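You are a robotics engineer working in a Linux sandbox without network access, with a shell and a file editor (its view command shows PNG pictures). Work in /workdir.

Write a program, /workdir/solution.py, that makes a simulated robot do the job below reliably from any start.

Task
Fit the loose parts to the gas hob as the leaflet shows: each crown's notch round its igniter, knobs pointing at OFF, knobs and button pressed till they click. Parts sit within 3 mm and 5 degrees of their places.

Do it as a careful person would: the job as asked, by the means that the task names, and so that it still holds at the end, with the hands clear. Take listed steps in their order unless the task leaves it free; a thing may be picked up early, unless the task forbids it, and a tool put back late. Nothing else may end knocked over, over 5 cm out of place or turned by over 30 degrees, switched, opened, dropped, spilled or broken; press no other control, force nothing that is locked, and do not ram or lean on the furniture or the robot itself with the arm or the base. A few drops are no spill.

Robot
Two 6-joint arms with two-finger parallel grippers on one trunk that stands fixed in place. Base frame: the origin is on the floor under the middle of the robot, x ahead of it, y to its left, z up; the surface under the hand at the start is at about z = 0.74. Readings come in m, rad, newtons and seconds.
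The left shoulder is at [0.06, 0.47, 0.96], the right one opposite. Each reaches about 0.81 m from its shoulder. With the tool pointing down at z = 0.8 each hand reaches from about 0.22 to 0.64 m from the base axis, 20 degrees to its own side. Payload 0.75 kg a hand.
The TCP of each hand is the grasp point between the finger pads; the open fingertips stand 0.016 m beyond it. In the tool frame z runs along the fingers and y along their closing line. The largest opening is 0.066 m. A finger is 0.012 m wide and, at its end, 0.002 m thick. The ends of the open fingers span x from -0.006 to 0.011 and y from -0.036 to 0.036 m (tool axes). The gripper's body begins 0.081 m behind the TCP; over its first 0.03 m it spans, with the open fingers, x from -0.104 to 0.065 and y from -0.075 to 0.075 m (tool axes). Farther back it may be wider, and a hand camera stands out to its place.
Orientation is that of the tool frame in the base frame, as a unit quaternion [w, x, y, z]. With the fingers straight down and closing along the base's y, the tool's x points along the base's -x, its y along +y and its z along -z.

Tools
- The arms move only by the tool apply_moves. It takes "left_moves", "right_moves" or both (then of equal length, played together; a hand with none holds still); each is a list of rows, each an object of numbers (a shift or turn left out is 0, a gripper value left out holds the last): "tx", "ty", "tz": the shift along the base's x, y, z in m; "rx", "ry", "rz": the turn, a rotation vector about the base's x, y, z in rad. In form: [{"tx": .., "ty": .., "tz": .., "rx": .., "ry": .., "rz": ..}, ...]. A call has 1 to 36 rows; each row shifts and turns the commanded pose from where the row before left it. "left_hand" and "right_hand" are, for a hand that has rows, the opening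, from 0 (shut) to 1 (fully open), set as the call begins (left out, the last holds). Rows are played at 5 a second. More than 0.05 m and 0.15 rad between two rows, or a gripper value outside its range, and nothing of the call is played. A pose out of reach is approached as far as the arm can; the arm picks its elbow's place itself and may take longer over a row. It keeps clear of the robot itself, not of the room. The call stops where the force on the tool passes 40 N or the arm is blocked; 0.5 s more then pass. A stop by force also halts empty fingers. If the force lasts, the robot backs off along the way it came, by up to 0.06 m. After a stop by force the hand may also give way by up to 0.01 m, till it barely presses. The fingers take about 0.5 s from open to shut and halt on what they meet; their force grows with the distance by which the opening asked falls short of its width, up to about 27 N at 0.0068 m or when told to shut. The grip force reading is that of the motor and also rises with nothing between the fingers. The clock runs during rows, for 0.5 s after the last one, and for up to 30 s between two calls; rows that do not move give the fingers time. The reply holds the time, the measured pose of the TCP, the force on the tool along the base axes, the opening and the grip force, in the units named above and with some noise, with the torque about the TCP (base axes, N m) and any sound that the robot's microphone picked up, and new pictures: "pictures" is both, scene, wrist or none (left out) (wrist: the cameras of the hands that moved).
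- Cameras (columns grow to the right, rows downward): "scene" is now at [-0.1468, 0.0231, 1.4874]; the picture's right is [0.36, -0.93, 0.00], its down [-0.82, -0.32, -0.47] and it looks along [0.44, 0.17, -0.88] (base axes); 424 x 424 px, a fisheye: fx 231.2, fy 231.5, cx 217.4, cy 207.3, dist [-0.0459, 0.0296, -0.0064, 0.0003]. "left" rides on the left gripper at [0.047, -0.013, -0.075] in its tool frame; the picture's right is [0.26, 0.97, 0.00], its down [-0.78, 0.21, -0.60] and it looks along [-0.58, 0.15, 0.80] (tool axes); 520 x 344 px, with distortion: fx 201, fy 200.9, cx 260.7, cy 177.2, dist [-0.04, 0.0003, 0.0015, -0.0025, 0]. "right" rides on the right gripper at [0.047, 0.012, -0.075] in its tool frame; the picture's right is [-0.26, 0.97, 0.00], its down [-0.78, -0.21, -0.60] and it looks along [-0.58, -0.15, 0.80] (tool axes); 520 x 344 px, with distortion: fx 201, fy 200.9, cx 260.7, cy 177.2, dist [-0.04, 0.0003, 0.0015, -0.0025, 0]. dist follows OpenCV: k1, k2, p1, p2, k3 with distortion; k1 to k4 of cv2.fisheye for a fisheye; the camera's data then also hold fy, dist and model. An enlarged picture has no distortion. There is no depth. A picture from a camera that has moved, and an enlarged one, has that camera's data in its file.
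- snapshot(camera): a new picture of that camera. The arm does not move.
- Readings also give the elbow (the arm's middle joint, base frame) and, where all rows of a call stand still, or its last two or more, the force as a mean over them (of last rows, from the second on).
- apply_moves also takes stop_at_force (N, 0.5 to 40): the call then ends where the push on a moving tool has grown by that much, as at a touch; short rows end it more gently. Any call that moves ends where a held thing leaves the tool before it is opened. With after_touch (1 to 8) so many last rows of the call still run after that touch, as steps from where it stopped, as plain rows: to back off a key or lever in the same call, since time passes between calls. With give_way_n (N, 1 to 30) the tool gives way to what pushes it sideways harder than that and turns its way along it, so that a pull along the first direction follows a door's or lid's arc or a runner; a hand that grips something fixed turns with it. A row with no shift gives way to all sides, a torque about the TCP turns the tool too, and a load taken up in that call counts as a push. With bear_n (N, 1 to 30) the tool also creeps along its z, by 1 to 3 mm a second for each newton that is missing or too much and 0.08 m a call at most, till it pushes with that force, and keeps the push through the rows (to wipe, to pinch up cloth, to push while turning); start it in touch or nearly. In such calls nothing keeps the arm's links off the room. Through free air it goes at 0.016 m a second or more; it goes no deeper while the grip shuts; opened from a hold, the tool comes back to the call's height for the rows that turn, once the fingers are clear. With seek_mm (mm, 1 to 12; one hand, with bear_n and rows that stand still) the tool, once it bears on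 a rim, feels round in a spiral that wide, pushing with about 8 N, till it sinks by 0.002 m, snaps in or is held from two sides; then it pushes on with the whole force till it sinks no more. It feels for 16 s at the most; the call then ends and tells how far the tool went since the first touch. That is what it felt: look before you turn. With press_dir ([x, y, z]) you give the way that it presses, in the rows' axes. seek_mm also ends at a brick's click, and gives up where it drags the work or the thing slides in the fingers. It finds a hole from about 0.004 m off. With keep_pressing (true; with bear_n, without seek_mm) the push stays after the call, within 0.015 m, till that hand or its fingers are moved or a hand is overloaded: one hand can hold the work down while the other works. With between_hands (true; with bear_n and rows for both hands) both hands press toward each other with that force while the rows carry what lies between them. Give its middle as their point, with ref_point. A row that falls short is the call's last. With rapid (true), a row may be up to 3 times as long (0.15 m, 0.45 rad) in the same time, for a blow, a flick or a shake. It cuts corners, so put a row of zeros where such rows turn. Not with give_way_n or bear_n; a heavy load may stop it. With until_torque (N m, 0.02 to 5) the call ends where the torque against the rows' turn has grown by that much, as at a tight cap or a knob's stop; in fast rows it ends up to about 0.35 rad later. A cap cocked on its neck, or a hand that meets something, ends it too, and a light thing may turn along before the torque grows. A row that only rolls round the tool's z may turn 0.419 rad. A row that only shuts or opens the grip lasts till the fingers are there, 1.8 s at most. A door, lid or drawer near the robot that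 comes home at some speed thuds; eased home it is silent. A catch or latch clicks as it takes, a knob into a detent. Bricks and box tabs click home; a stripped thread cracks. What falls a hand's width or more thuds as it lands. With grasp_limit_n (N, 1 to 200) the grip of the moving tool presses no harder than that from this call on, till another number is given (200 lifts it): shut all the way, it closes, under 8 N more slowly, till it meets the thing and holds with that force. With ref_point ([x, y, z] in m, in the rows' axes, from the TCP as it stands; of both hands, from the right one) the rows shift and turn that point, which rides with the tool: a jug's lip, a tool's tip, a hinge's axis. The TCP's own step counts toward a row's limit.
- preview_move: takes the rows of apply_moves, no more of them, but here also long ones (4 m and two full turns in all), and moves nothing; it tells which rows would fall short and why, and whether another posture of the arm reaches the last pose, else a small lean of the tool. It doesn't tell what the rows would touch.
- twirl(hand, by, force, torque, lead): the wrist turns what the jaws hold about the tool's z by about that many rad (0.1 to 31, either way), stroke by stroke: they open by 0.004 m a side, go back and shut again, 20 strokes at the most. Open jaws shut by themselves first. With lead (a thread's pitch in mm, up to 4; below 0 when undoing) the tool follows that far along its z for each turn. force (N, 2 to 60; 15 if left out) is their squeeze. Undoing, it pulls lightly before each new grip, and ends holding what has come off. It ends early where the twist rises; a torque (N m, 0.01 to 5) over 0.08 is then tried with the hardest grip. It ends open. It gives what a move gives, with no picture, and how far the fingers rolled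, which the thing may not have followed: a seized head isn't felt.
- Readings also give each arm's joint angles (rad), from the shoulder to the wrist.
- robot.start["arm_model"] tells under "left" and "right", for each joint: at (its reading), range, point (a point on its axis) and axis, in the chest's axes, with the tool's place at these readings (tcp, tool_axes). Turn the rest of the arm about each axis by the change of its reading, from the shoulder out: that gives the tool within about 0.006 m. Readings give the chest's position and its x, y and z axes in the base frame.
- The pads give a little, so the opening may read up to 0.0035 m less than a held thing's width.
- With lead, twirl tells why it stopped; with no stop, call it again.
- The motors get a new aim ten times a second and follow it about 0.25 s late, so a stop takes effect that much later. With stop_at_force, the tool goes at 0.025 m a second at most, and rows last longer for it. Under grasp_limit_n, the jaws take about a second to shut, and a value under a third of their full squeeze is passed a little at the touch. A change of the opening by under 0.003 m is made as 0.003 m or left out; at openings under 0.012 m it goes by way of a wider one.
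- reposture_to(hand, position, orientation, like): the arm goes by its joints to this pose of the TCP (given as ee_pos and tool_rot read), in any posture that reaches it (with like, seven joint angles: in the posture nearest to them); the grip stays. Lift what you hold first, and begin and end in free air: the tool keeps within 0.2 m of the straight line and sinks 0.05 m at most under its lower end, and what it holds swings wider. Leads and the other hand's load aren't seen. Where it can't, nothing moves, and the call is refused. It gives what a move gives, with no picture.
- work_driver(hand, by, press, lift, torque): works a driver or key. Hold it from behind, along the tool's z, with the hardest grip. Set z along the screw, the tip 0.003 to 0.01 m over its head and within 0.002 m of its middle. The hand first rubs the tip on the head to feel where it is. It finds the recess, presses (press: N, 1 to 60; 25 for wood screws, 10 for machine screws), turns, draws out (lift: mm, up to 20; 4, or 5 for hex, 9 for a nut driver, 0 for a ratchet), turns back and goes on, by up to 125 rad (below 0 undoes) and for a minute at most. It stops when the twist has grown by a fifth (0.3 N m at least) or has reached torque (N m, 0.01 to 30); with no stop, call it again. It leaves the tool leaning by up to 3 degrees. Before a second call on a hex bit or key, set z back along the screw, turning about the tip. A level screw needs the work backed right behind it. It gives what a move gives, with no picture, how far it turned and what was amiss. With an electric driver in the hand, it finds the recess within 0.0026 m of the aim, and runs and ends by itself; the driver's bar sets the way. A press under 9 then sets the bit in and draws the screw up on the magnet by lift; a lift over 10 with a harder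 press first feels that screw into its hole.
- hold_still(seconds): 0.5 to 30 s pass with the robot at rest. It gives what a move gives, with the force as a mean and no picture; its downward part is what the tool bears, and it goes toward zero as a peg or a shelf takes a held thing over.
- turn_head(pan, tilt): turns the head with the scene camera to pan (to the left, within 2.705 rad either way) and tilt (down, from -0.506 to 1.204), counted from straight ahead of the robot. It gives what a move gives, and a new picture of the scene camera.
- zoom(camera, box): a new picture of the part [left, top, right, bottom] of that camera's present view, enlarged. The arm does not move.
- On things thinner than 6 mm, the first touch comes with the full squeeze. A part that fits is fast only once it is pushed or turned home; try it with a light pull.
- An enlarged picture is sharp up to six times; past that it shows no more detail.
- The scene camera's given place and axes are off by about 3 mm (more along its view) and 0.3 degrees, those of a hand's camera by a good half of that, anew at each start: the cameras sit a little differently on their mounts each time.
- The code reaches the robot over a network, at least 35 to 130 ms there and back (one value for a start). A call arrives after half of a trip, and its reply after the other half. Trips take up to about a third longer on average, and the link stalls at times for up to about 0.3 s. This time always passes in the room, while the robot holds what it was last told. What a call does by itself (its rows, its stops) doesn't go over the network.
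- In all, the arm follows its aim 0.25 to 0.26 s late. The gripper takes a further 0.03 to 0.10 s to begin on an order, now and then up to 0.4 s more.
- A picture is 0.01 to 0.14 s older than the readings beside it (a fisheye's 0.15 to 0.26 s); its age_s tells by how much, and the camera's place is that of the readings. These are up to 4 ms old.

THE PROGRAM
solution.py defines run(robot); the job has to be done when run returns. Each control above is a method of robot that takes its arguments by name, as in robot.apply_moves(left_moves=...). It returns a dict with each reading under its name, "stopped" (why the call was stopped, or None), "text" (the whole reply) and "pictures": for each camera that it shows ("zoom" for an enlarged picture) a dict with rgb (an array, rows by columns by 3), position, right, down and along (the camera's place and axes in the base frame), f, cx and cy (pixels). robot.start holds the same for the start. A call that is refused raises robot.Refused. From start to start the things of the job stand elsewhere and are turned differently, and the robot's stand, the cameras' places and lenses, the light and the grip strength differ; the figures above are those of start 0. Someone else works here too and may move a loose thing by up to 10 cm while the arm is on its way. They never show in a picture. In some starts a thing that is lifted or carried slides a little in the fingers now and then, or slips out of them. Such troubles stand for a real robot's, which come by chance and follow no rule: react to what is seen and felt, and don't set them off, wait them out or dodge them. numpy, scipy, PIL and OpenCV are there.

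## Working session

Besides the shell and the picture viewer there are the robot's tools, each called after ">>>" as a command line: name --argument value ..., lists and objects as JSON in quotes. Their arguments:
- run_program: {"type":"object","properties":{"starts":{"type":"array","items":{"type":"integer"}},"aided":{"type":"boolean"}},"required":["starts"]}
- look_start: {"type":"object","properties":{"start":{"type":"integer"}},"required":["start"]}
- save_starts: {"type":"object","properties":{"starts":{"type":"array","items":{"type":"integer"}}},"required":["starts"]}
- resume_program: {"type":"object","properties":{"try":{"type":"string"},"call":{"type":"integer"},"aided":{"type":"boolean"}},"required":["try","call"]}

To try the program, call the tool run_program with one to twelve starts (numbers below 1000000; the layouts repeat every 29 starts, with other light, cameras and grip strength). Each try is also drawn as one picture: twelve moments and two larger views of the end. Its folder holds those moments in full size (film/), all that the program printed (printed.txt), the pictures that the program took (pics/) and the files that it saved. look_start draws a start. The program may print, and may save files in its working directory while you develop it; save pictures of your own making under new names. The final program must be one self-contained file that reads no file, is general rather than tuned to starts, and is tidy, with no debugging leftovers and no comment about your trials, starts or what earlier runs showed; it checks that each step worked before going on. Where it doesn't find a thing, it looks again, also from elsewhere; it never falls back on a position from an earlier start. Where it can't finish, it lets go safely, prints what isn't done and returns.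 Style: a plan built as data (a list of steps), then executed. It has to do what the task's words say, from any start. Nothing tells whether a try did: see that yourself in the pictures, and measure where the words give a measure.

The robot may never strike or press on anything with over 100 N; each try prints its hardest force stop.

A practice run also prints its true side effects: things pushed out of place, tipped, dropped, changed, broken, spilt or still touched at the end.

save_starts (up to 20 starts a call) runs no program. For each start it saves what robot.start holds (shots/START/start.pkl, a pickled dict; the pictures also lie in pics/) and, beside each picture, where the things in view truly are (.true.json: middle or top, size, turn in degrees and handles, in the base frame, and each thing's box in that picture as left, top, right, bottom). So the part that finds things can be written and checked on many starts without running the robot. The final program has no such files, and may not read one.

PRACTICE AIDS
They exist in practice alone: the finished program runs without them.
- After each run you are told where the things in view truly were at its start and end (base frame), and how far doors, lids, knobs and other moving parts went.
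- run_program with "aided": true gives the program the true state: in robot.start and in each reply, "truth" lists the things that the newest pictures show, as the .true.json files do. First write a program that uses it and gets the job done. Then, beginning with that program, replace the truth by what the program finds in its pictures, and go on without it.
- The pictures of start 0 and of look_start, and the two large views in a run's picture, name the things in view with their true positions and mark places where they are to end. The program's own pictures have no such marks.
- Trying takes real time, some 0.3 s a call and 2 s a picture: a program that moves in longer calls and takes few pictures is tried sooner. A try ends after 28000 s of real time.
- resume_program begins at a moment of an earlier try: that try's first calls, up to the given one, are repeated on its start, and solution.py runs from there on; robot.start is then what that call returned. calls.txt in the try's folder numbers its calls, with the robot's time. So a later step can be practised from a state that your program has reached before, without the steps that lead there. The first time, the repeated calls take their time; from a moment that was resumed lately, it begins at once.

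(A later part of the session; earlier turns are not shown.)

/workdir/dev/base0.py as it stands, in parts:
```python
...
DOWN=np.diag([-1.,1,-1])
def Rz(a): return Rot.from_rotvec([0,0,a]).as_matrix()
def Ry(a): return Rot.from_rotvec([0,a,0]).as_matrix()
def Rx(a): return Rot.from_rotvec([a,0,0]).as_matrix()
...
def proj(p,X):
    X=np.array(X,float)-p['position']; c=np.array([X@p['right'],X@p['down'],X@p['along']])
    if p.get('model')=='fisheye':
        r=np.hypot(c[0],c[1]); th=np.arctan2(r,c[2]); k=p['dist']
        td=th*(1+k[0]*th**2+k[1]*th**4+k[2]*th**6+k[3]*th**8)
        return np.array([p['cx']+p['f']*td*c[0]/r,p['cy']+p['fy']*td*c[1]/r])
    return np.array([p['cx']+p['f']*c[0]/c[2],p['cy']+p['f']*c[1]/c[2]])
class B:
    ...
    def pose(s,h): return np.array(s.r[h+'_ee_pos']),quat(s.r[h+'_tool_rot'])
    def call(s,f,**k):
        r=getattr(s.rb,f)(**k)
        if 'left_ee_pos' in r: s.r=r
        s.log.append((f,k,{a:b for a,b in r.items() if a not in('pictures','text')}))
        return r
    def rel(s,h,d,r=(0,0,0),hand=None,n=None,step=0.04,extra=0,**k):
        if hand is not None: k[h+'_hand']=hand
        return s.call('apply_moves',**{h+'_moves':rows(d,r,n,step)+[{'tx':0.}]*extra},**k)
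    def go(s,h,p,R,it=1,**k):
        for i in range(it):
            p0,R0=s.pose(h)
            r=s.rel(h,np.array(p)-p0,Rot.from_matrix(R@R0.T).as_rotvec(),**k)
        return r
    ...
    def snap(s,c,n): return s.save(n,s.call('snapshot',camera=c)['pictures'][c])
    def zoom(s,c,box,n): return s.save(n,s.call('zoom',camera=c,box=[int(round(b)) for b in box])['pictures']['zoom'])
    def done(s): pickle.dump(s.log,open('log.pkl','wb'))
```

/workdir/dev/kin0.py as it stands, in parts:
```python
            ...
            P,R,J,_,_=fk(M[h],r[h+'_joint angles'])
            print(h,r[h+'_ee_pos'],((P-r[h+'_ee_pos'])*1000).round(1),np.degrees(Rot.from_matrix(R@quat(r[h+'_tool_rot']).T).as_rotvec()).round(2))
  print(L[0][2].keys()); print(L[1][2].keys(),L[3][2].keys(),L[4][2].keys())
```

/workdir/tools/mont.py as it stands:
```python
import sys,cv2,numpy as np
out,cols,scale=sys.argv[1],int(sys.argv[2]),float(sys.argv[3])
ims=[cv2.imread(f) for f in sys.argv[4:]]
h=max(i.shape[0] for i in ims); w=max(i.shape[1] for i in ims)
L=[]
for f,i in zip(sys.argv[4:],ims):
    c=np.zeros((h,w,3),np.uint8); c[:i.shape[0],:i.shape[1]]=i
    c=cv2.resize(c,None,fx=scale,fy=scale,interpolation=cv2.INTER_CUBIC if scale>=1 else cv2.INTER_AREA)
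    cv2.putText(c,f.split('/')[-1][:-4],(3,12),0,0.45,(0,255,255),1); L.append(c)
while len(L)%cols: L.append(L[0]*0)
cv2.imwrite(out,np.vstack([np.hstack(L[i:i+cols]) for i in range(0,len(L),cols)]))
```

View /workdir/view/a.png

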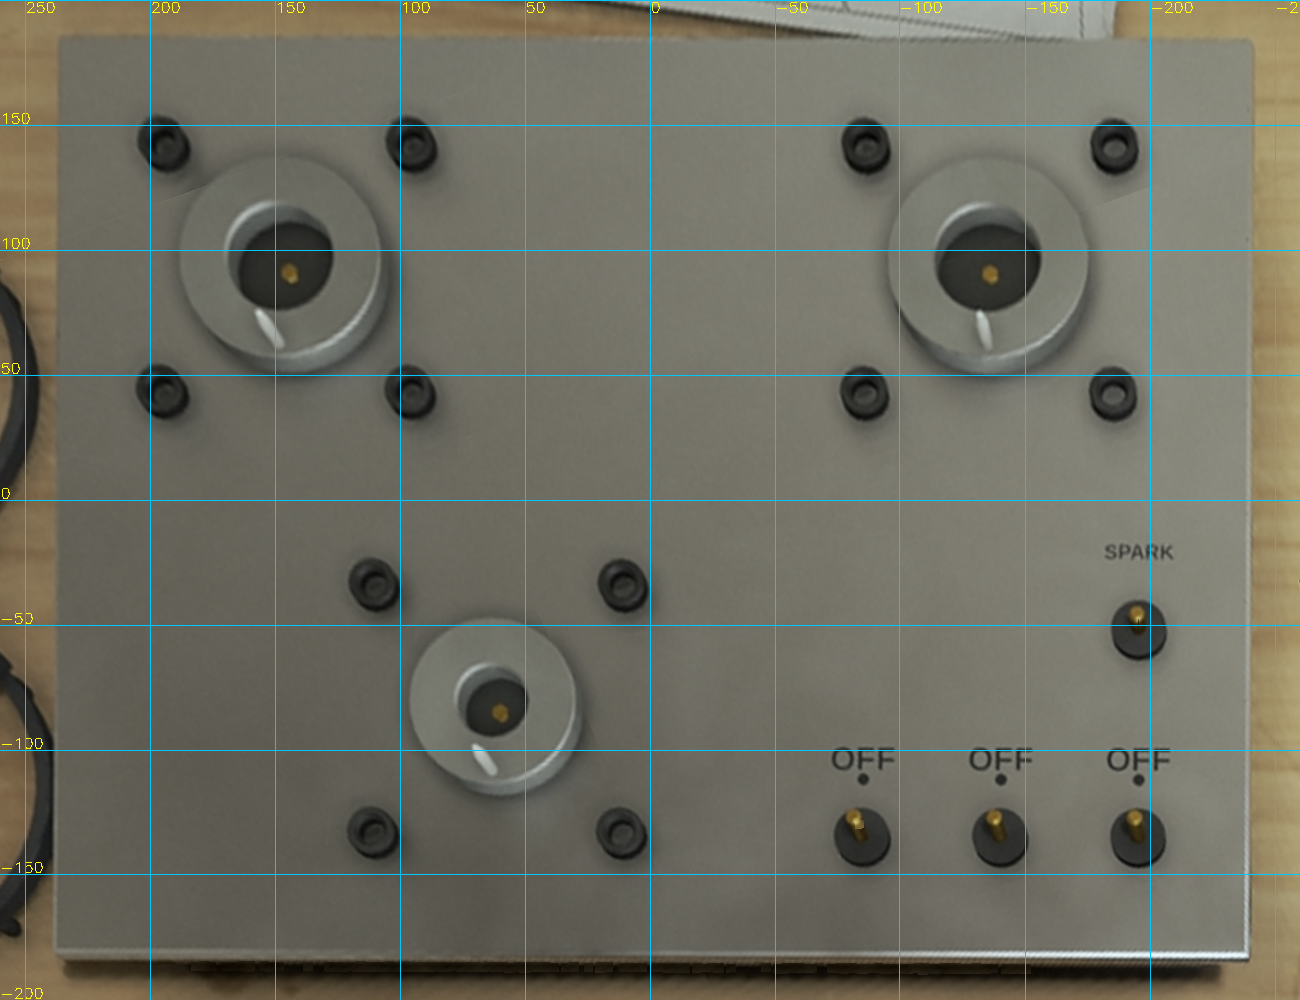

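```bash
cd /workdir; cat > dev/e3.py <<'E'
def run(robot):
    b=B(robot); t0=time.time()
    def find(n,c0):
        L=[np.array(t['centre']) for t in b.r['truth'] if t['name']==n]
        return min(L,key=lambda c:np.linalg.norm(c-c0))
    RL=np.array([[0,0,1.],[-1,0,0],[0,-1,0]]).T
    b.go('left',[0.33,0.25,1.05],DOWN)
    b.go('left',[0.33,0.10,0.955],Rx(-np.pi/2)@Rz(-np.pi/2)@DOWN,it=2); print(b.pose('left'),b.r['left_joint angles'])
    for n,c0,z,tag in [('hob knob',[.331,-.204,.75],.764,'kn'),('medium burner crown',[.296,-.009,.75],.769,'mc'),('small burner crown',[.455,-.009,.75],.769,'sc'),('small burner cap',[.358,-.126,.75],.76,'scap'),('medium burner cap',[.379,-.324,.75],.76,'mcap'),('spark button cap',[.475,-.154,.75],.76,'bt')]:
        c=np.array(c0)
        for i in range(2):
            b.go('right',[c[0],c[1],.83],DOWN,hand=1,pictures='wrist'); c=find(n,c)
        b.go('right',[c[0],c[1],.80],DOWN,it=3)
        b.go('right',[c[0],c[1],z],DOWN,it=3,step=.01,stop_at_force=25)
        b.snap('right',tag+'_pre')
        b.rel('right',[0,0,0],hand=0,extra=3); print(n,c,b.pose('right')[0],b.r['right_grip_width'],b.r['right_finger_force'],b.r['right_ft_force'])
        p0=b.pose('right')[0]
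        b.rel('right',[0,0,.1])
        b.snap('right',tag+'_held'); b.zoom('right',[140,20,380,180],tag+'_heldz')
        print('  ',b.r['right_grip_width'])
        for i,(a,P) in enumerate([(0,[.33,0.0,1.012]),(0.8,[.33,-0.01,1.01]),(1.57,[.33,-0.015,1.0])]):
            b.go('right',P,Rx(a)@DOWN,it=2)
            p=b.snap('left',tag+'_%d'%i); P,R=b.pose('right'); u=proj(p,P+R[:,2]*.012); w=75
            b.zoom('left',[u[0]-w,max(0,u[1]-w*.66),u[0]+w,u[1]+w*.66],tag+'_%dz'%i)
        b.go('right',[.33,-.05,1.0],DOWN)
        b.go('right',p0+[0,0,.06],DOWN)
        b.go('right',p0+[0,0,.002],DOWN,step=.01,it=2)
        b.rel('right',[0,0,0],hand=1,extra=3)
        b.rel('right',[0,0,.08])
    print(time.time()-t0)
    b.done()
E
cat dev/base0.py dev/e3.py > solution.py
```

```text
(no output)
```

>>> run_program --starts '[0]' --aided true

```text
start 0: the program ran to its end; ended at 191 s after 189 calls; force stops 0; side effects: none; picture: runs/008_start0/film.png
truly, at the start (base frame, m): medium burner crown middle [0.565, -0.045, 0.751], turned -83.0 degrees; medium burner cap middle [0.379, -0.324, 0.746], turned -61.0 degrees; pan support middle [0.342, 0.635, 0.763], turned -93.0 degrees; medium burner crown middle [0.296, -0.009, 0.751], turned -101.0 degrees; medium burner cap middle [0.594, -0.14, 0.746], turned -74.0 degrees; pan support middle [0.513, 0.645, 0.763], turned -98.0 degrees; small burner crown middle [0.455, -0.009, 0.751], turned -142.0 degrees; small burner cap middle [0.358, -0.126, 0.746], turned -170.0 degrees; pan support middle [0.456, 0.842, 0.763], turned 156.0 degrees; hob knob middle [0.274, -0.134, 0.752], turned -26.0 degrees; hob knob middle [0.331, -0.204, 0.752], turned 177.0 degrees; hob knob middle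 [0.524, -0.334, 0.752], turned 150.0 degrees; spark button cap middle [0.475, -0.154, 0.748], turned 39.0 degrees; gas hob middle [0.44, 0.3, 0.773], turned -90.0 degrees
truly, at the end (base frame, m): medium burner crown middle [0.565, -0.045, 0.751], turned -83.0 degrees; medium burner cap middle [0.378, -0.327, 0.746], turned -60.0 degrees; pan support middle [0.342, 0.635, 0.763], turned -93.0 degrees; medium burner crown middle [0.3, 0.004, 0.751], turned -94.0 degrees; medium burner cap middle [0.594, -0.14, 0.746], turned -74.0 degrees; pan support middle [0.513, 0.645, 0.763], turned -98.0 degrees; small burner crown middle [0.453, -0.016, 0.751], turned -147.0 degrees; small burner cap middle [0.356, -0.138, 0.746], turned -172.0 degrees; pan support middle [0.456, 0.842, 0.763], turned 156.0 degrees; hob knob middle [0.274, -0.134, 0.752], turned -26.0 degrees; hob knob middle [0.331, -0.214, 0.752], turned 178.0 degrees; hob knob middle [0.524, -0.334, 0.752], turned 150.0 degrees; spark button cap middle [0.476, -0.157, 0.748], turned 37.0 degrees; gas hob middle [0.44, 0.3, 0.773], turned -90.0 degrees
(array([0.33  , 0.1005, 0.9564]), array([[ 0.004 ,  1.    , -0.006 ],
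       [-0.01  , -0.006 , -0.9999],
       [-0.9999,  0.004 ,  0.01  ]])) [0.559, 0.393, 0.0, 2.225, 2.065, 1.312, -2.69]
hob knob [ 0.331 -0.204  0.752] [ 0.3297 -0.2059  0.7619] 0.0343 26.6 [-4.3, -3.4, 3.9]
   0.0343
medium burner crown [ 0.296 -0.009  0.751] [ 0.2982 -0.0094  0.7663] 0.0112 27.5 [-3.0, -6.6, 4.5]
   0.0112
small burner crown [ 0.455 -0.009  0.751] [ 0.4548 -0.0113  0.7774] 0.0421 26.8 [6.7, 8.3, 0.3]
   0.0421
small burner cap [ 0.358 -0.126  0.746] [ 0.3556 -0.1282  0.7576] 0.0462 26.9 [-1.0, -1.0, 4.2]
   0.0462
medium burner cap [ 0.379 -0.324  0.746] [ 0.3788 -0.3241  0.759 ] 0.0602 27.0 [1.1, 1.1, 2.5]
   0.0602
spark button cap [ 0.475 -0.154  0.748] [ 0.4753 -0.1541  0.7588] 0.0167 27.2 [3.6, 2.6, 3.7]
   0.0167
193.22385025024414
```

```bash
cd /workdir/runs/008_start0; python3 ../../tools/mont.py ../../view/a.png 4 0.9 {kn,sc,mcap,bt}_{heldz,0z,1z,2z}.png
```

```text
(no output)
```

View /workdir/view/a.png

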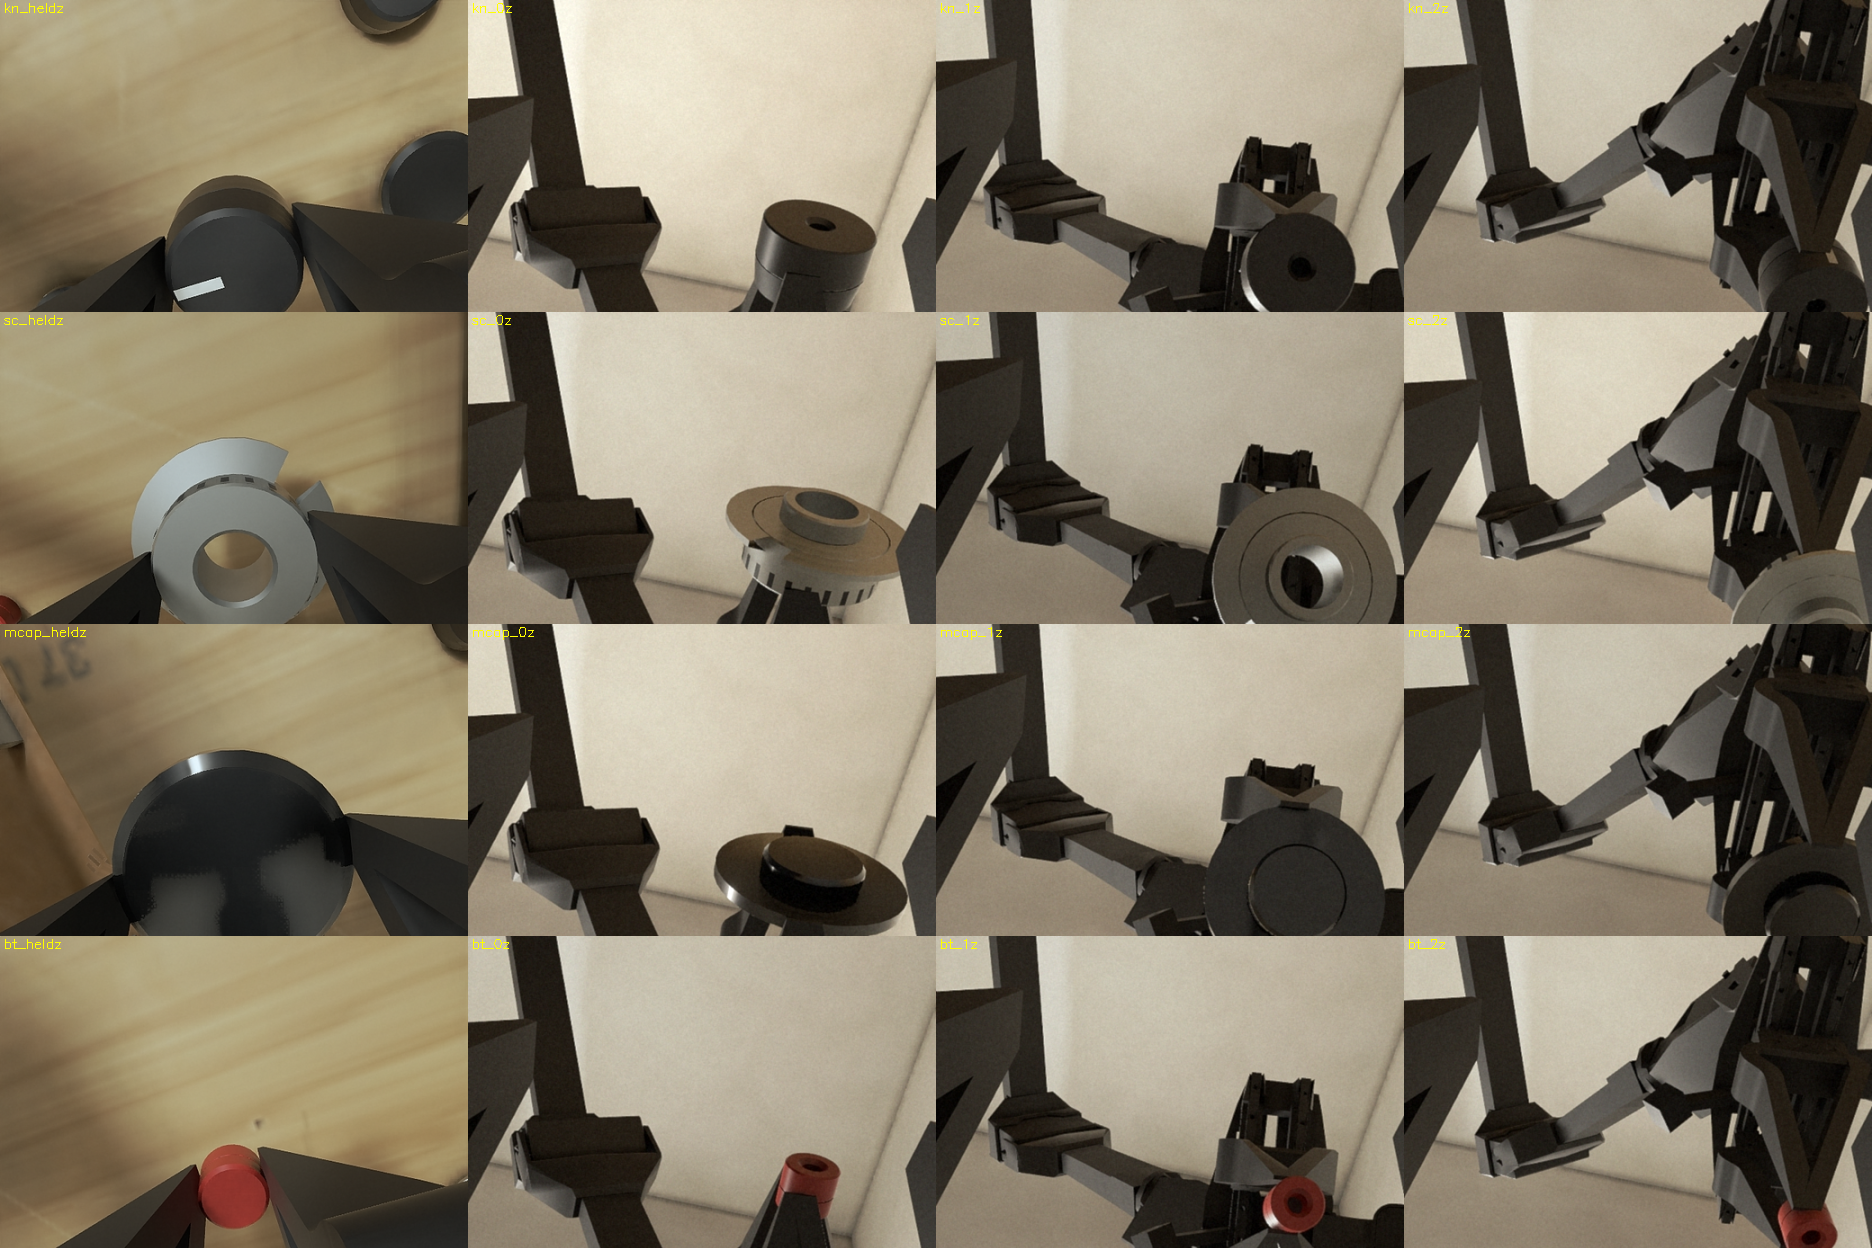

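```bash
cd /workdir; mkdir -p src; cat > src/a_head.py <<'E'
"""Fits the loose parts of a gas hob in the order of its leaflet.

Every part and the hob itself are known as edge models. The head camera finds
them roughly; the hand cameras fit the models closely, which also tells how
far each hand truly lies from its readings. The job is a list of steps (see
PLAN); each step is done, checked in a picture and repeated if need be.
"""
import itertools
from dataclasses import dataclass, field

import cv2
import numpy as np
from scipy import ndimage
from scipy.spatial.transform import Rotation

MM = 0.001
DEG = np.pi / 180
UP = np.array([0.0, 0.0, 1.0])


# ------------------------------------------------------------------ poses

def turn(vector):
    return Rotation.from_rotvec(vector).as_matrix()


def turn_of(matrix):
    return Rotation.from_matrix(matrix).as_rotvec()


def about_x(angle):
    return turn([angle, 0, 0])


def about_y(angle):
    return turn([0, angle, 0])


def about_z(angle):
    return turn([0, 0, angle])


def pose(position=(0, 0, 0), rotation=np.eye(3)):
    matrix = np.eye(4)
    matrix[:3, :3] = rotation
    matrix[:3, 3] = position
    return matrix


def inverse(a):
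    return pose(-a[:3, :3].T @ a[:3, 3], a[:3, :3].T)


def carry(a, points):
    """The points, given in the frame a, in the frame that a is given in."""
    return np.asarray(points) @ a[:3, :3].T + a[:3, 3]


def shifted(a, shift):
    return pose(a[:3, 3] + shift, a[:3, :3])


def nudged(a, twist):
    """The pose a, shifted and turned about its own origin in the outer axes."""
    return pose(a[:3, 3] + twist[:3], turn(twist[3:]) @ a[:3, :3])


def gap(a, b):
    """The twist with which nudged() takes a to b."""
    return np.r_[b[:3, 3] - a[:3, 3], turn_of(b[:3, :3] @ a[:3, :3].T)]


def wrap(angle, period=2 * np.pi):
    return (angle + period / 2) % period - period / 2


def heading(a):
    return np.arctan2(a[1, 0] - a[0, 1], a[0, 0] + a[1, 1])


def lean(a):
    return np.arccos(np.clip(a[2, 2], -1, 1))


def norm(vector):
    return np.linalg.norm(vector, axis=-1)


def unit(vector):
    return vector / (norm(vector)[..., None] + 1e-12)


def spread(shift, tilt, yaw=None, rise=None):
    """A covariance of twists from the sizes of its parts."""
    sizes = [shift, shift, shift if rise is None else rise,
             tilt, tilt, tilt if yaw is None else yaw]
    return np.diag(np.square(sizes))


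E
cat > src/b_picture.py <<'E'
# --------------------------------------------------------------- pictures

class Picture:
    """A picture with its lens and the place of its camera as reported."""

    def __init__(self, data):
        self.rgb = np.asarray(data["rgb"])
        self.size = np.array(self.rgb.shape[1::-1])
        self.focal = np.array([data["f"], data.get("fy", data["f"])])
        self.centre = np.array([data["cx"], data["cy"]])
        self.lens = data.get("model")
        self.dist = np.asarray(data.get("dist", ()), float)
        u, _, v = np.linalg.svd(np.c_[data["right"], data["down"], data["along"]])
        self.camera = pose(data["position"], u @ v)
        self.hidden = np.zeros(self.rgb.shape[:2], bool)
        self._blurred = {}

    def pixels(self, points):
        """Where points, given in the camera's frame, show."""
        flat = points[..., :2] / np.maximum(points[..., 2:], 1e-3)
        r2 = np.sum(flat ** 2, axis=-1, keepdims=True)
        if self.lens == "fisheye":
            radius = np.sqrt(r2) + 1e-12
            angle = np.arctan(radius)
            flat = flat * angle / radius * np.polyval([*self.dist[::-1], 1], angle ** 2)
        elif self.lens:
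            k1, k2, p1, p2, k3 = self.dist
            r2 = np.minimum(r2, 4.0)
            flat = (flat * np.polyval([k3, k2, k1, 1], r2) + r2 * [p2, p1]
                    + 2 * flat * (flat @ [p2, p1])[..., None])
        return self.centre + self.focal * flat

    def rays(self, pixels):
        """The directions, in the camera's frame, that show at these pixels."""
        pixels = np.asarray(pixels, float)
        rays = np.ones(pixels.shape[:-1] + (3,))
        rays[..., :2] = (pixels - self.centre) / self.focal
        for _ in range(25 if self.lens else 0):
            rays[..., :2] += (pixels - self.pixels(rays)) / self.focal
        return unit(rays)

    def shows(self, pixels, margin=2):
        inside = np.all((pixels >= margin) & (pixels <= self.size - 1 - margin), axis=-1)
        column, row = np.moveaxis(np.clip(np.rint(pixels), 0, self.size - 1).astype(int), -1, 0)
        return inside & ~self.hidden[row, column]

    def blurred(self, sigma):
        """Log brightness and two colour differences, smoothed."""
        if sigma not in self._blurred:
            light = np.log(cv2.GaussianBlur(self.rgb.astype(np.float32), (0, 0), sigma) + 25)
            mix = np.float32([[0.3, 0.5, 0.2], [0.7, 0, -0.7], [0.4, -0.8, 0.4]])
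            self._blurred[sigma] = light @ mix.T
        return self._blurred[sigma]

    def sample(self, pixels, sigma=0.8):
        """blurred() at a two-dimensional array of pixels."""
        where = np.float32(pixels)
        return cv2.remap(self.blurred(sigma), where[..., 0], where[..., 1],
                         cv2.INTER_LINEAR, borderMode=cv2.BORDER_REPLICATE)


E
cat > src/c_edges.py <<'E'
# ------------------------------------------------------------ edge models

DARK, LIGHT, ANY = 1, -1, 0


class Shape:
    """Edges that can be seen, and the solids that can hide them.

    Each edge point has a tangent and an outward direction; its shade tells
    whether the inner side is the darker one, the lighter one, or either.
    """

    def __init__(self):
        self.rows = np.zeros((0, 14))
        self.solids = []

    def _add(self, points, tangents, outward, shade, weight, facing):
        count = len(points)
        columns = [points, tangents, outward, facing, [shade], [weight]]
        block = np.hstack([np.broadcast_to(c, (count, np.shape(c)[-1])) for c in columns])
        self.rows = np.vstack([self.rows, block])

    def circle(self, centre, radius, shade=ANY, weight=1.0, slope=None, arc=(0, 2 * np.pi), step=3 * MM):
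        """A level circle. With slope (outward, upward) it is an edge only where
        a surface that faces that way is turned from the camera."""
        count = max(16, int((arc[1] - arc[0]) * radius / step))
        angles = arc[0] + (np.arange(count) + 0.5) * (arc[1] - arc[0]) / count
        outward = np.c_[np.cos(angles), np.sin(angles), 0 * angles]
        facing = np.zeros(3) if slope is None else -(slope[0] * outward + slope[1] * UP)
        self._add(centre + radius * outward, np.cross(UP, outward), outward, shade, weight, facing)

    def line(self, start, end, outward, shade=ANY, weight=1.0, facing=(0, 0, 0), step=3 * MM):
        start, end = np.asarray(start, float), np.asarray(end, float)
        count = max(3, int(norm(end - start) / step))
        along = (np.arange(count)[:, None] + 0.5) / count
        self._add(start + along * (end - start), unit(end - start), outward, shade, weight, facing)

    def ring(self, centre, height, outer, inner=0.0, outer_top=None):
        """A solid of revolution that stands on centre."""
        self.solids.append(np.r_[centre, height, outer, outer if outer_top is None else outer_top, inner])

    def include(self, other, place, edges=True):
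        """Adds another shape that stands upright at this place."""
        if edges:
            rows = other.rows.copy()
            rows[:, :3] = carry(place, rows[:, :3])
            for k in (3, 6, 9):
                rows[:, k:k + 3] = rows[:, k:k + 3] @ place[:3, :3].T
            self.rows = np.vstack([self.rows, rows])
        self.solids += [np.r_[carry(place, s[:3]), s[3:]] for s in other.solids]

    def hides(self, points, eye, margin=-0.3 * MM):
        """Which points lie behind a solid, seen from the eye."""
        hidden = np.zeros(len(points), bool)
        rays = eye - points
        rise = np.where(np.abs(rays[:, 2]) < 1e-6, 1e-6, rays[:, 2])
        for x, y, z, height, outer, outer_top, inner in self.solids:
            level = np.linspace(-margin, height + margin, 7)[:, None]
            share = (z + level - points[:, 2]) / rise
            radius = norm(points[:, :2] + share[..., None] * rays[:, :2] - [x, y])
            limit = outer + (outer_top - outer) * level / height + margin
            inside = (radius < limit) & (radius > (inner - margin if inner else -1))
            hidden |= np.any(inside & (share > 0) & (share < 1), axis=0)
        return hidden

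    def seen_from(self, eye):
        rows = self.rows
        rows = rows[np.sum(rows[:, 9:12] * (eye - rows[:, :3]), axis=1) >= 0]
        return rows[~self.hides(rows[:, :3], eye)]


@dataclass
class Fit:
    """A shape's pose in a camera's frame, and how well the picture bears it out."""
    place: np.ndarray
    covariance: np.ndarray
    matched: float
    count: float


def project_edges(picture, rows, place):
    """Pixels and outward picture normals of the edge points."""
    points = carry(place, rows[:, :3])
    pixels = picture.pixels(points)
    tangents = picture.pixels(points + 1e-4 * rows[:, 3:6] @ place[:3, :3].T) - pixels
    outward = picture.pixels(points + 1e-4 * rows[:, 6:9] @ place[:3, :3].T) - pixels
    normals = unit(np.c_[tangents[:, 1], -tangents[:, 0]])
    normals *= np.where(np.sum(normals * outward, axis=1) < 0, -1, 1)[:, None]
    return points, pixels, normals


def visible_edges(picture, shape, place):
    rows = shape.seen_from(inverse(place)[:3, 3])
    points = carry(place, rows[:, :3])
    return rows[(points[:, 2] > 0.02) & picture.shows(picture.pixels(points))]


def contrast(change, shade):
    """How much a change of colour across an edge looks like that edge."""
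    whole = norm(change)
    return np.where(shade == ANY, whole, np.where(change[..., 0] * shade > 0, whole, 0))


def find_edges(picture, pixels, normals, shade, reach):
    """The offset along each normal of the best edge within reach, and its strength."""
    sigma = 0.8 if reach < 5 else 1.3
    step = 0.5 if reach < 5 else 1.0
    offsets = np.arange(-np.ceil(reach / step) - 2, np.ceil(reach / step) + 3) * step
    tangents = np.c_[-normals[:, 1], normals[:, 0]]
    across = pixels[:, None] + offsets[:, None] * normals[:, None]
    profile = sum(picture.sample(across + k * tangents[:, None], sigma) for k in (-1.5, 0, 1.5)) / 3
    strength = contrast((profile[:, 2:] - profile[:, :-2]) * sigma / step, shade[:, None])
    left, middle, right = strength[:, :-2], strength[:, 1:-1], strength[:, 2:]
    offsets = offsets[2:-2]
    peaks = (middle >= left) & (middle > right) & picture.shows(across[:, 2:-2], 1)
    merit = np.where(peaks, np.sqrt(middle) * np.exp(-0.5 * (offsets / reach) ** 2), 0)
    best = np.arange(len(pixels)), np.argmax(merit, axis=1)
    bend = np.minimum(left[best] - 2 * middle[best] + right[best], -1e-9)
    fine = np.clip(0.5 * (left[best] - right[best]) / bend, -0.5, 0.5)
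    return offsets[best[1]] + fine * step, np.where(merit[best] > 0, middle[best], 0)


def edge_equations(picture, shape, place, reach):
    """Per edge point: how a twist of the place moves it, its miss, and its weight."""
    rows = visible_edges(picture, shape, place)
    if len(rows) == 0:
        return np.zeros((0, 6)), np.zeros(0), np.zeros(0), np.zeros(0)
    points, pixels, normals = project_edges(picture, rows, place)
    miss, strength = find_edges(picture, pixels, normals, rows[:, 12], reach)
    slope = np.stack([np.sum((picture.pixels(points + 1e-5 * axis) - pixels) * normals, axis=1) / 1e-5
                      for axis in np.eye(3)], axis=1)
    jacobian = np.c_[slope, np.cross(points - place[:3, 3], slope)]
    return jacobian, miss, np.clip((strength - 0.015) / 0.05, 0, 1) * rows[:, 13], rows[:, 13]


def refine(pictures, shape, place, expected, covariance, reaches):
    """Pulls the shape onto the edges of pictures that one camera took from one place."""
    stiffness = np.linalg.inv(covariance)
    for reach in reaches:
        parts = [edge_equations(picture, shape, place, reach) for picture in pictures]
        jacobian, miss, weight, worth = (np.concatenate(p) for p in zip(*parts))
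        offset, twist = gap(expected, place), np.zeros(6)
        for scale in (reach / 2, reach / 3, reach / 4):
            trust = weight / (1 + ((miss - jacobian @ twist) / scale) ** 2) ** 2 / (3 * scale) ** 2
            information = stiffness + jacobian.T @ (trust[:, None] * jacobian)
            twist = np.linalg.solve(information, jacobian.T @ (trust * miss) - stiffness @ offset)
        place = nudged(place, twist)
    count = np.sum(weight * np.exp(-0.5 * ((miss - jacobian @ twist) / 0.8) ** 2))
    return Fit(place, np.linalg.inv(information), count / max(worth.sum(), 1e-9), count)


def promising_places(picture, shape, expected, covariance, keep, tries=1500):
    """The best of many places drawn round the expected one, judged on blurred edges."""
    rows = visible_edges(picture, shape, expected)
    if len(rows) < 8:
        return []
    rows = rows[np.linspace(0, len(rows) - 1, min(len(rows), 200)).astype(int)]
    points, _, normals = project_edges(picture, rows, expected)
    arms = points - expected[:3, 3]
    draws = np.random.default_rng(0).standard_normal((tries, 6)) * 1.2
    twists = draws @ np.linalg.cholesky(covariance).T
    turns = Rotation.from_rotvec(twists[:, 3:]).as_matrix()
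    pixels = picture.pixels(arms @ turns.transpose(0, 2, 1) + expected[:3, 3] + twists[:, None, :3])
    width = float(np.clip(np.rint(np.median(np.std(pixels, axis=0)) / 6), 1, 4))
    change = (picture.sample(pixels + width * normals, width)
              - picture.sample(pixels - width * normals, width))
    merit = np.tanh(contrast(change, rows[:, 12]) / 0.2) * picture.shows(pixels) @ rows[:, 13]
    chosen = []
    for k in np.argsort(-merit)[:100]:
        if all(np.mean(norm(pixels[k] - pixels[j])) > 3 * width for j in chosen):
            chosen.append(k)
    return [nudged(expected, twists[k]) for k in chosen[:keep]]


def fit_shape(pictures, shape, expected, covariance, keep=4):
    """The best fit near the expected place; the search is made in the first picture."""
    starts = [expected] + promising_places(pictures[0], shape, expected, covariance, keep)
    fits = [refine(pictures[:1], shape, s, expected, covariance, (10, 7, 5, 3, 2)) for s in starts]
    best = max(fits, key=lambda fit: fit.count)
    return refine(pictures, shape, best.place, expected, covariance, (4, 3, 2, 2, 1.5, 1.5))


E
cat > dev/lib.py <<'E'
import pickle,glob,sys,time,os
for f in sorted(glob.glob('/workdir/src/[a-z]_*.py')): exec(compile(open(f).read(),f,'exec'))
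np.set_printoptions(precision=4,suppress=True,linewidth=170)
def load(f): return pickle.load(open(f,'rb'))
def quat(q): return Rotation.from_quat([q[1],q[2],q[3],q[0]]).as_matrix()
def readpose(r,h): return pose(r[h+'_ee_pos'],quat(r[h+'_tool_rot']))
def draw(pic,items,scale=2,text=None):
    im=cv2.resize(np.ascontiguousarray(pic.rgb[:,:,::-1]),None,fx=scale,fy=scale,interpolation=cv2.INTER_CUBIC)
    im=(255*(im/255.)**0.7).astype(np.uint8)
    m=cv2.resize(pic.hidden.astype(np.uint8),None,fx=scale,fy=scale,interpolation=cv2.INTER_NEAREST)
    cv2.drawContours(im,cv2.findContours(m,cv2.RETR_LIST,cv2.CHAIN_APPROX_NONE)[0],-1,(255,0,255),1)
    for shape,place,col in items:
        rows=visible_edges(pic,shape,place)
        for u in pic.pixels(carry(place,rows[:,:3])):
            cv2.circle(im,tuple(np.rint(((u+.5)*scale-.5)*16).astype(int)),12,col,-1,cv2.LINE_AA,4)
    if text: cv2.putText(im,text,(3,14),0,.5,(0,255,255),1)
    return im
def grid(L,cols,f='/workdir/view/a.png'):
    h=max(i.shape[0] for i in L); w=max(i.shape[1] for i in L)
    L=[np.pad(i,((0,h-i.shape[0]),(0,w-i.shape[1]),(0,0))) for i in L]
    while len(L)%cols: L.append(L[0]*0)
    cv2.imwrite(f,np.vstack([np.hstack(L[i:i+cols]) for i in range(0,len(L),cols)]))
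E
cat > dev/t2.py <<'E'
exec(open('dev/lib.py').read())
d='runs/008_start0/'
L=[]
for n in ['mcap_pre','sc_held','bt_held','mc_held']:
    p=load(d+n+'.pkl'); P=Picture(p); print(p['read']['right_grip_width'],(inverse(readpose(p['read'],'right'))@P.camera).round(4))
    im=draw(P,[],1.5)
    for x in range(0,520,50): cv2.line(im,(int(x*1.5),0),(int(x*1.5),8),(0,255,0)); cv2.putText(im,str(x),(int(x*1.5),20),0,.4,(0,255,0))
    for x in range(0,344,50): cv2.line(im,(0,int(x*1.5)),(8,int(x*1.5)),(0,255,0)); cv2.putText(im,str(x),(10,int(x*1.5)),0,.4,(0,255,0))
    L.append(im)
grid(L,2)
E
python3 dev/t2.py
```

```text
0.0659 [[-0.2562 -0.7749 -0.5778  0.0473]
 [ 0.9666 -0.2056 -0.1528  0.0141]
 [-0.0004 -0.5977  0.8017 -0.0748]
 [ 0.      0.      0.      1.    ]]
0.0421 [[-0.2568 -0.7749 -0.5775  0.0474]
 [ 0.9665 -0.2067 -0.1524  0.0138]
 [-0.0012 -0.5973  0.802  -0.0746]
 [ 0.      0.      0.      1.    ]]
0.0167 [[-0.2563 -0.7757 -0.5767  0.0474]
 [ 0.9666 -0.2058 -0.1527  0.0141]
 [-0.0003 -0.5965  0.8026 -0.0751]
 [ 0.      0.      0.      1.    ]]
0.0112 [[-0.2576 -0.7752 -0.5768  0.0472]
 [ 0.9662 -0.2064 -0.1542  0.0139]
 [ 0.0005 -0.597   0.8022 -0.075 ]
 [ 0.      0.      0.      1.    ]]
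```

View /workdir/view/a.png

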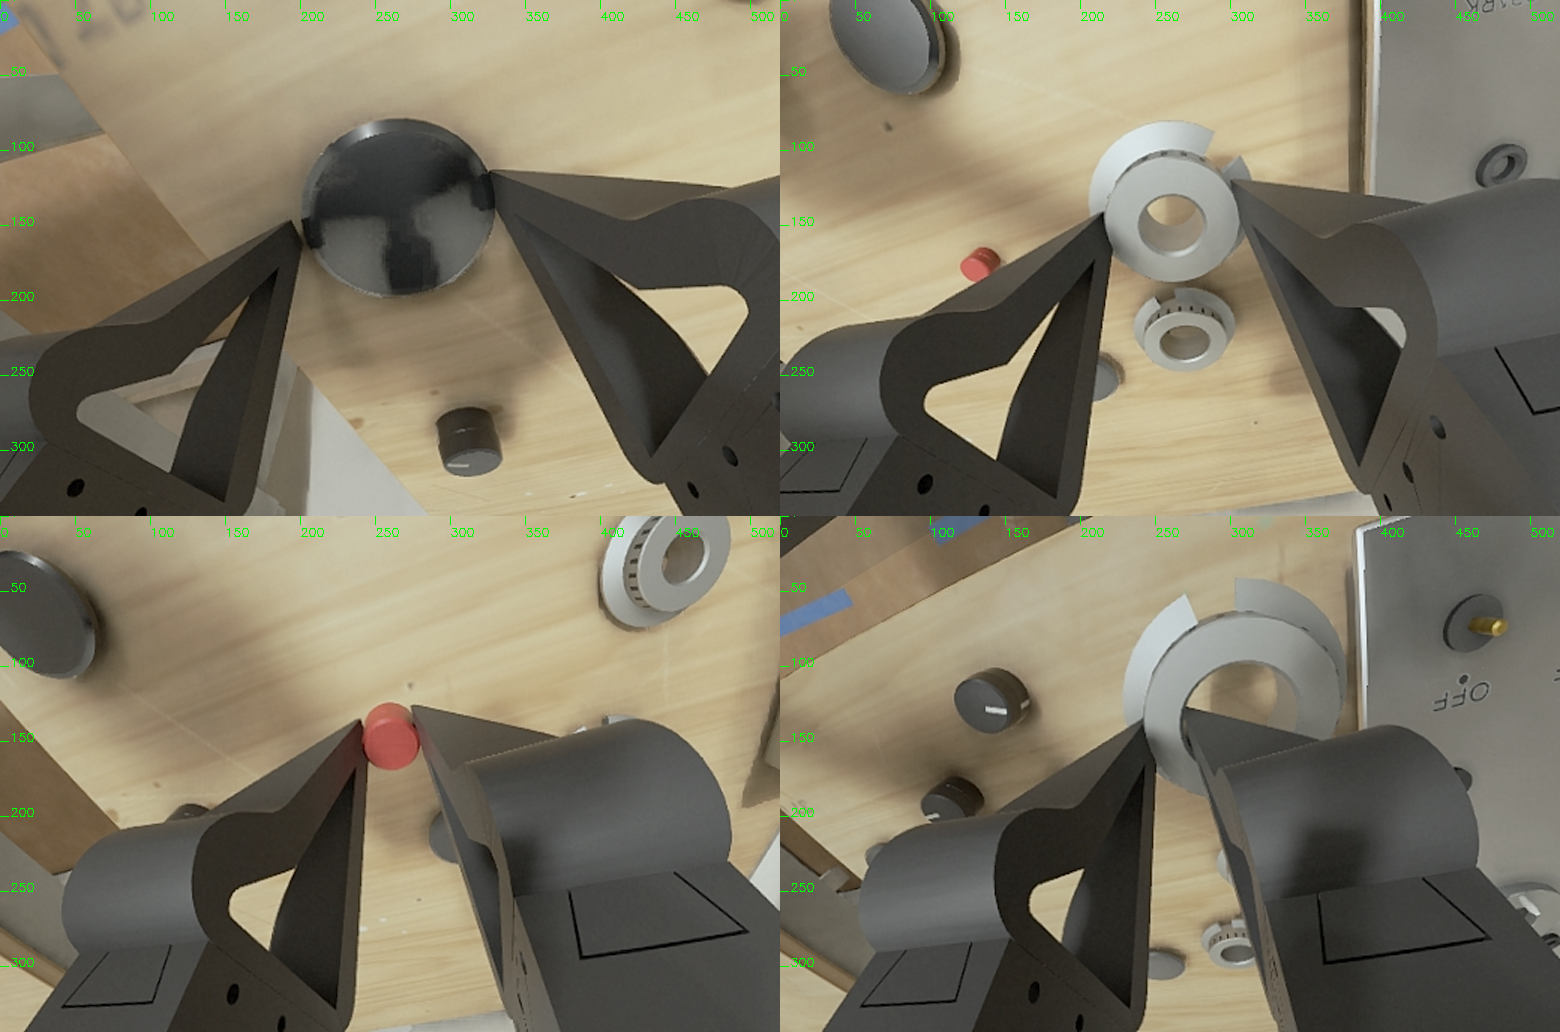

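```bash
cd /workdir; cat > dev/e4.py <<'E'
def run(robot):
    b=B(robot); t0=time.time()
    T=robot.start['truth']
    hob=np.array([t['centre'] for t in T if t['name']=='gas hob'][0])
    b.go('right',[0.33,-0.25,1.05],DOWN)
    b.go('left',[0.35,0.6,1.0],DOWN,pictures='wrist')
    sup=min([t for t in b.r['truth'] if t['name']=='pan support'],key=lambda t:t['centre'][0]+t['centre'][1]); c=np.array(sup['centre']); print(sup)
    k=0
    for yaw,tilt,d,z in [(0,0,0,.84),(0.78,0,0,.84),(0,.7,-.03,.85),(.78,.7,-.03,.85),(-.78,.7,-.03,.85),(0.3,1.0,-.06,.86)]:
        b.go('left',[c[0]+d*np.cos(yaw),c[1]+d*np.sin(yaw),z+.02],Rz(yaw)@Ry(-tilt)@DOWN,it=2)
        p=b.snap('left','sup%d_0'%k); u=proj(p,c); b.zoom('left',[max(0,u[0]-120),max(0,u[1]-100),u[0]+120,u[1]+80],'sup%d_z'%k); k+=1
    b.go('left',[0.35,0.6,1.0],DOWN)
    for h,y in [('left',.62),('right',-.2)]:
        b.go(h,[0.42,y,1.0],Ry(-1.3)@DOWN)
        for o in [1,.75,.5,.25,0]:
            b.rel(h,[0,0,0],hand=o,extra=3); b.snap(h,'f_%s_%d_0'%(h,o*100)); b.zoom(h,[170,80,350,200],'f_%s_%d_z'%(h,o*100))
        b.rel(h,[0,0,0],hand=1,extra=3)
    b.sc=b.call('turn_head',pan=-0.2,tilt=0.7)['pictures']['scene']
    P=np.array([0.36,-0.15,.95]); v=P-b.sc['position']; v/=np.linalg.norm(v)
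    z=np.cross([0,0,1],v); z/=np.linalg.norm(z)
    for n,R in [('side',np.c_[np.cross(v,z),v,z]),('top',np.c_[-v,np.cross(z,-v),z])]:
        try: b.call('reposture_to',hand='right',position=list(P),orientation=list(Rot.from_matrix(R).as_quat()[[3,0,1,2]]))
        except robot.Refused as e: print(e); continue
        u=proj(b.sc,P-z*.09); b.zoom('scene',[u[0]-48,u[1]-48,u[0]+48,u[1]+48],'g_'+n)
    print(time.time()-t0)
    b.done()
E
cat dev/base0.py dev/e4.py > solution.py
```

```text
(no output)
```

>>> run_program --starts '[0,4,9]' --aided true

```text
start 0: the program ran to its end; ended at 57 s after 66 calls; force stops 0; side effects: none; picture: runs/009_start0/film.png
truly, at the start (base frame, m): medium burner crown middle [0.565, -0.045, 0.751], turned -83.0 degrees; medium burner cap middle [0.379, -0.324, 0.746], turned -61.0 degrees; pan support middle [0.342, 0.635, 0.763], turned -93.0 degrees; medium burner crown middle [0.296, -0.009, 0.751], turned -101.0 degrees; medium burner cap middle [0.594, -0.14, 0.746], turned -74.0 degrees; pan support middle [0.513, 0.645, 0.763], turned -98.0 degrees; small burner crown middle [0.455, -0.009, 0.751], turned -142.0 degrees; small burner cap middle [0.358, -0.126, 0.746], turned -170.0 degrees; pan support middle [0.456, 0.842, 0.763], turned 156.0 degrees; hob knob middle [0.274, -0.134, 0.752], turned -26.0 degrees; hob knob middle [0.331, -0.204, 0.752], turned 177.0 degrees; hob knob middle [0.524, -0.334, 0.752], turned 150.0 degrees; spark button cap middle [0.475, -0.154, 0.748], turned 39.0 degrees; gas hob middle [0.44, 0.3, 0.773], turned -90.0 degrees
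truly, at the end (base frame, m): medium burner crown middle [0.565, -0.045, 0.751], turned -83.0 degrees; medium burner cap middle [0.379, -0.324, 0.746], turned -61.0 degrees; pan support middle [0.342, 0.635, 0.763], turned -93.0 degrees; medium burner crown middle [0.296, -0.009, 0.751], turned -101.0 degrees; medium burner cap middle [0.594, -0.14, 0.746], turned -74.0 degrees; pan support middle [0.513, 0.645, 0.763], turned -98.0 degrees; small burner crown middle [0.455, -0.009, 0.751], turned -142.0 degrees; small burner cap middle [0.358, -0.126, 0.746], turned -170.0 degrees; pan support middle [0.456, 0.842, 0.763], turned 156.0 degrees; hob knob middle [0.274, -0.134, 0.752], turned -26.0 degrees; hob knob middle [0.331, -0.204, 0.752], turned 177.0 degrees; spark button cap middle [0.475, -0.154, 0.748], turned 39.0 degrees; gas hob middle [0.44, 0.3, 0.773], turned -90.0 degrees
{'name': 'pan support', 'centre': [0.342, 0.635, 0.763], 'size': [0.143, 0.143, 0.046], 'yaw': -93.0, 'tilt': 0, 'foot_top_z': [0.74, 0.786]}
49.8616042137146

start 4: the program ran to its end; ended at 54 s after 66 calls; force stops 0; side effects: none; picture: runs/009_start4/film.png
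truly, at the start (base frame, m): medium burner crown middle [0.697, -0.176, 0.751], turned 15.0 degrees; medium burner cap middle [0.559, -0.311, 0.746], turned -43.0 degrees; pan support middle [0.387, 0.503, 0.763], turned -93.0 degrees; medium burner crown middle [0.456, -0.187, 0.751], turned -168.0 degrees; medium burner cap middle [0.701, -0.3, 0.746], turned -12.0 degrees; pan support middle [0.608, 0.503, 0.763], turned -113.0 degrees; small burner crown middle [0.556, -0.161, 0.751], turned -169.0 degrees; small burner cap middle [0.39, -0.455, 0.746], turned -4.0 degrees; pan support middle [0.57, 0.712, 0.763], turned -91.0 degrees; hob knob middle [0.358, -0.327, 0.752], turned -172.0 degrees; hob knob middle [0.367, -0.192, 0.752], turned -126.0 degrees; hob knob middle [0.468, -0.295, 0.752], turned -138.0 degrees; spark button cap middle [0.632, -0.403, 0.748], turned -131.0 degrees; gas hob middle [0.49, 0.15, 0.773], turned -90.0 degrees
truly, at the end (base frame, m): medium burner crown middle [0.697, -0.176, 0.751], turned 15.0 degrees; medium burner cap middle [0.559, -0.311, 0.746], turned -43.0 degrees; pan support middle [0.387, 0.503, 0.763], turned -93.0 degrees; medium burner crown middle [0.456, -0.187, 0.751], turned -168.0 degrees; medium burner cap middle [0.701, -0.3, 0.746], turned -12.0 degrees; pan support middle [0.608, 0.503, 0.763], turned -113.0 degrees; small burner crown middle [0.556, -0.161, 0.751], turned -169.0 degrees; small burner cap middle [0.39, -0.455, 0.746], turned -4.0 degrees; pan support middle [0.57, 0.712, 0.763], turned -91.0 degrees; hob knob middle [0.358, -0.327, 0.752], turned -172.0 degrees; hob knob middle [0.367, -0.192, 0.752], turned -126.0 degrees; hob knob middle [0.468, -0.295, 0.752], turned -138.0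 degrees; spark button cap middle [0.632, -0.403, 0.748], turned -131.0 degrees; gas hob middle [0.49, 0.15, 0.773], turned -90.0 degrees
{'name': 'pan support', 'centre': [0.387, 0.503, 0.763], 'size': [0.143, 0.143, 0.046], 'yaw': -93.0, 'tilt': 0, 'foot_top_z': [0.74, 0.786]}
48.632001876831055

start 9: the program ran to its end; ended at 62 s after 66 calls; force stops 0; side effects: none; picture: runs/009_start9/film.png
truly, at the start (base frame, m): medium burner crown middle [0.532, 0.031, 0.751], turned -5.0 degrees; medium burner cap middle [0.286, -0.206, 0.746], turned -32.0 degrees; pan support middle [0.348, 0.725, 0.763], turned -88.0 degrees; medium burner crown middle [0.299, 0.055, 0.751], turned 178.0 degrees; medium burner cap middle [0.549, -0.209, 0.746], turned 112.0 degrees; pan support middle [0.561, 0.704, 0.763], turned -84.0 degrees; small burner crown middle [0.43, 0.023, 0.751], turned -97.0 degrees; small burner cap middle [0.457, -0.066, 0.746], turned -170.0 degrees; pan support middle [0.483, 0.9, 0.763], turned -88.0 degrees; hob knob middle [0.267, -0.041, 0.752], turned -98.0 degrees; hob knob middle [0.326, -0.045, 0.752], turned 94.0 degrees; hob knob middle [0.396, -0.176, 0.752], turned -111.0 degrees; spark button cap middle [0.607, -0.071, 0.748], turned -56.0 degrees; gas hob middle [0.44, 0.35, 0.773], turned -90.0 degrees
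truly, at the end (base frame, m): medium burner crown middle [0.532, 0.031, 0.751], turned -5.0 degrees; medium burner cap middle [0.286, -0.206, 0.746], turned -32.0 degrees; pan support middle [0.348, 0.725, 0.763], turned -88.0 degrees; medium burner crown middle [0.299, 0.055, 0.751], turned 178.0 degrees; medium burner cap middle [0.549, -0.209, 0.746], turned 112.0 degrees; pan support middle [0.561, 0.704, 0.763], turned -84.0 degrees; small burner crown middle [0.43, 0.023, 0.751], turned -97.0 degrees; small burner cap middle [0.457, -0.066, 0.746], turned -170.0 degrees; pan support middle [0.483, 0.9, 0.763], turned -88.0 degrees; hob knob middle [0.267, -0.041, 0.752], turned -98.0 degrees; hob knob middle [0.326, -0.045, 0.752], turned 94.0 degrees; hob knob middle [0.396, -0.176, 0.752], turned -111.0 degrees; spark button cap middle [0.607, -0.071, 0.748], turned -56.0 degrees; gas hob middle [0.44, 0.35, 0.773], turned -90.0 degrees
{'name': 'pan support', 'centre': [0.348, 0.725, 0.763], 'size': [0.143, 0.143, 0.046], 'yaw': -88.0, 'tilt': 0, 'foot_top_z': [0.74, 0.786]}
52.89455604553223
```

```bash
cd /workdir
cd runs; python3 ../tools/mont.py ../view/a.png 3 1.1 009_start9/{sup0_z,sup2_z,sup3_z,sup5_z,f_left_100_z,f_right_0_z}.png; python3 ../tools/mont.py ../view/b.png 2 1.6 009_start4/g_*.png
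```

```text
(no output)
```

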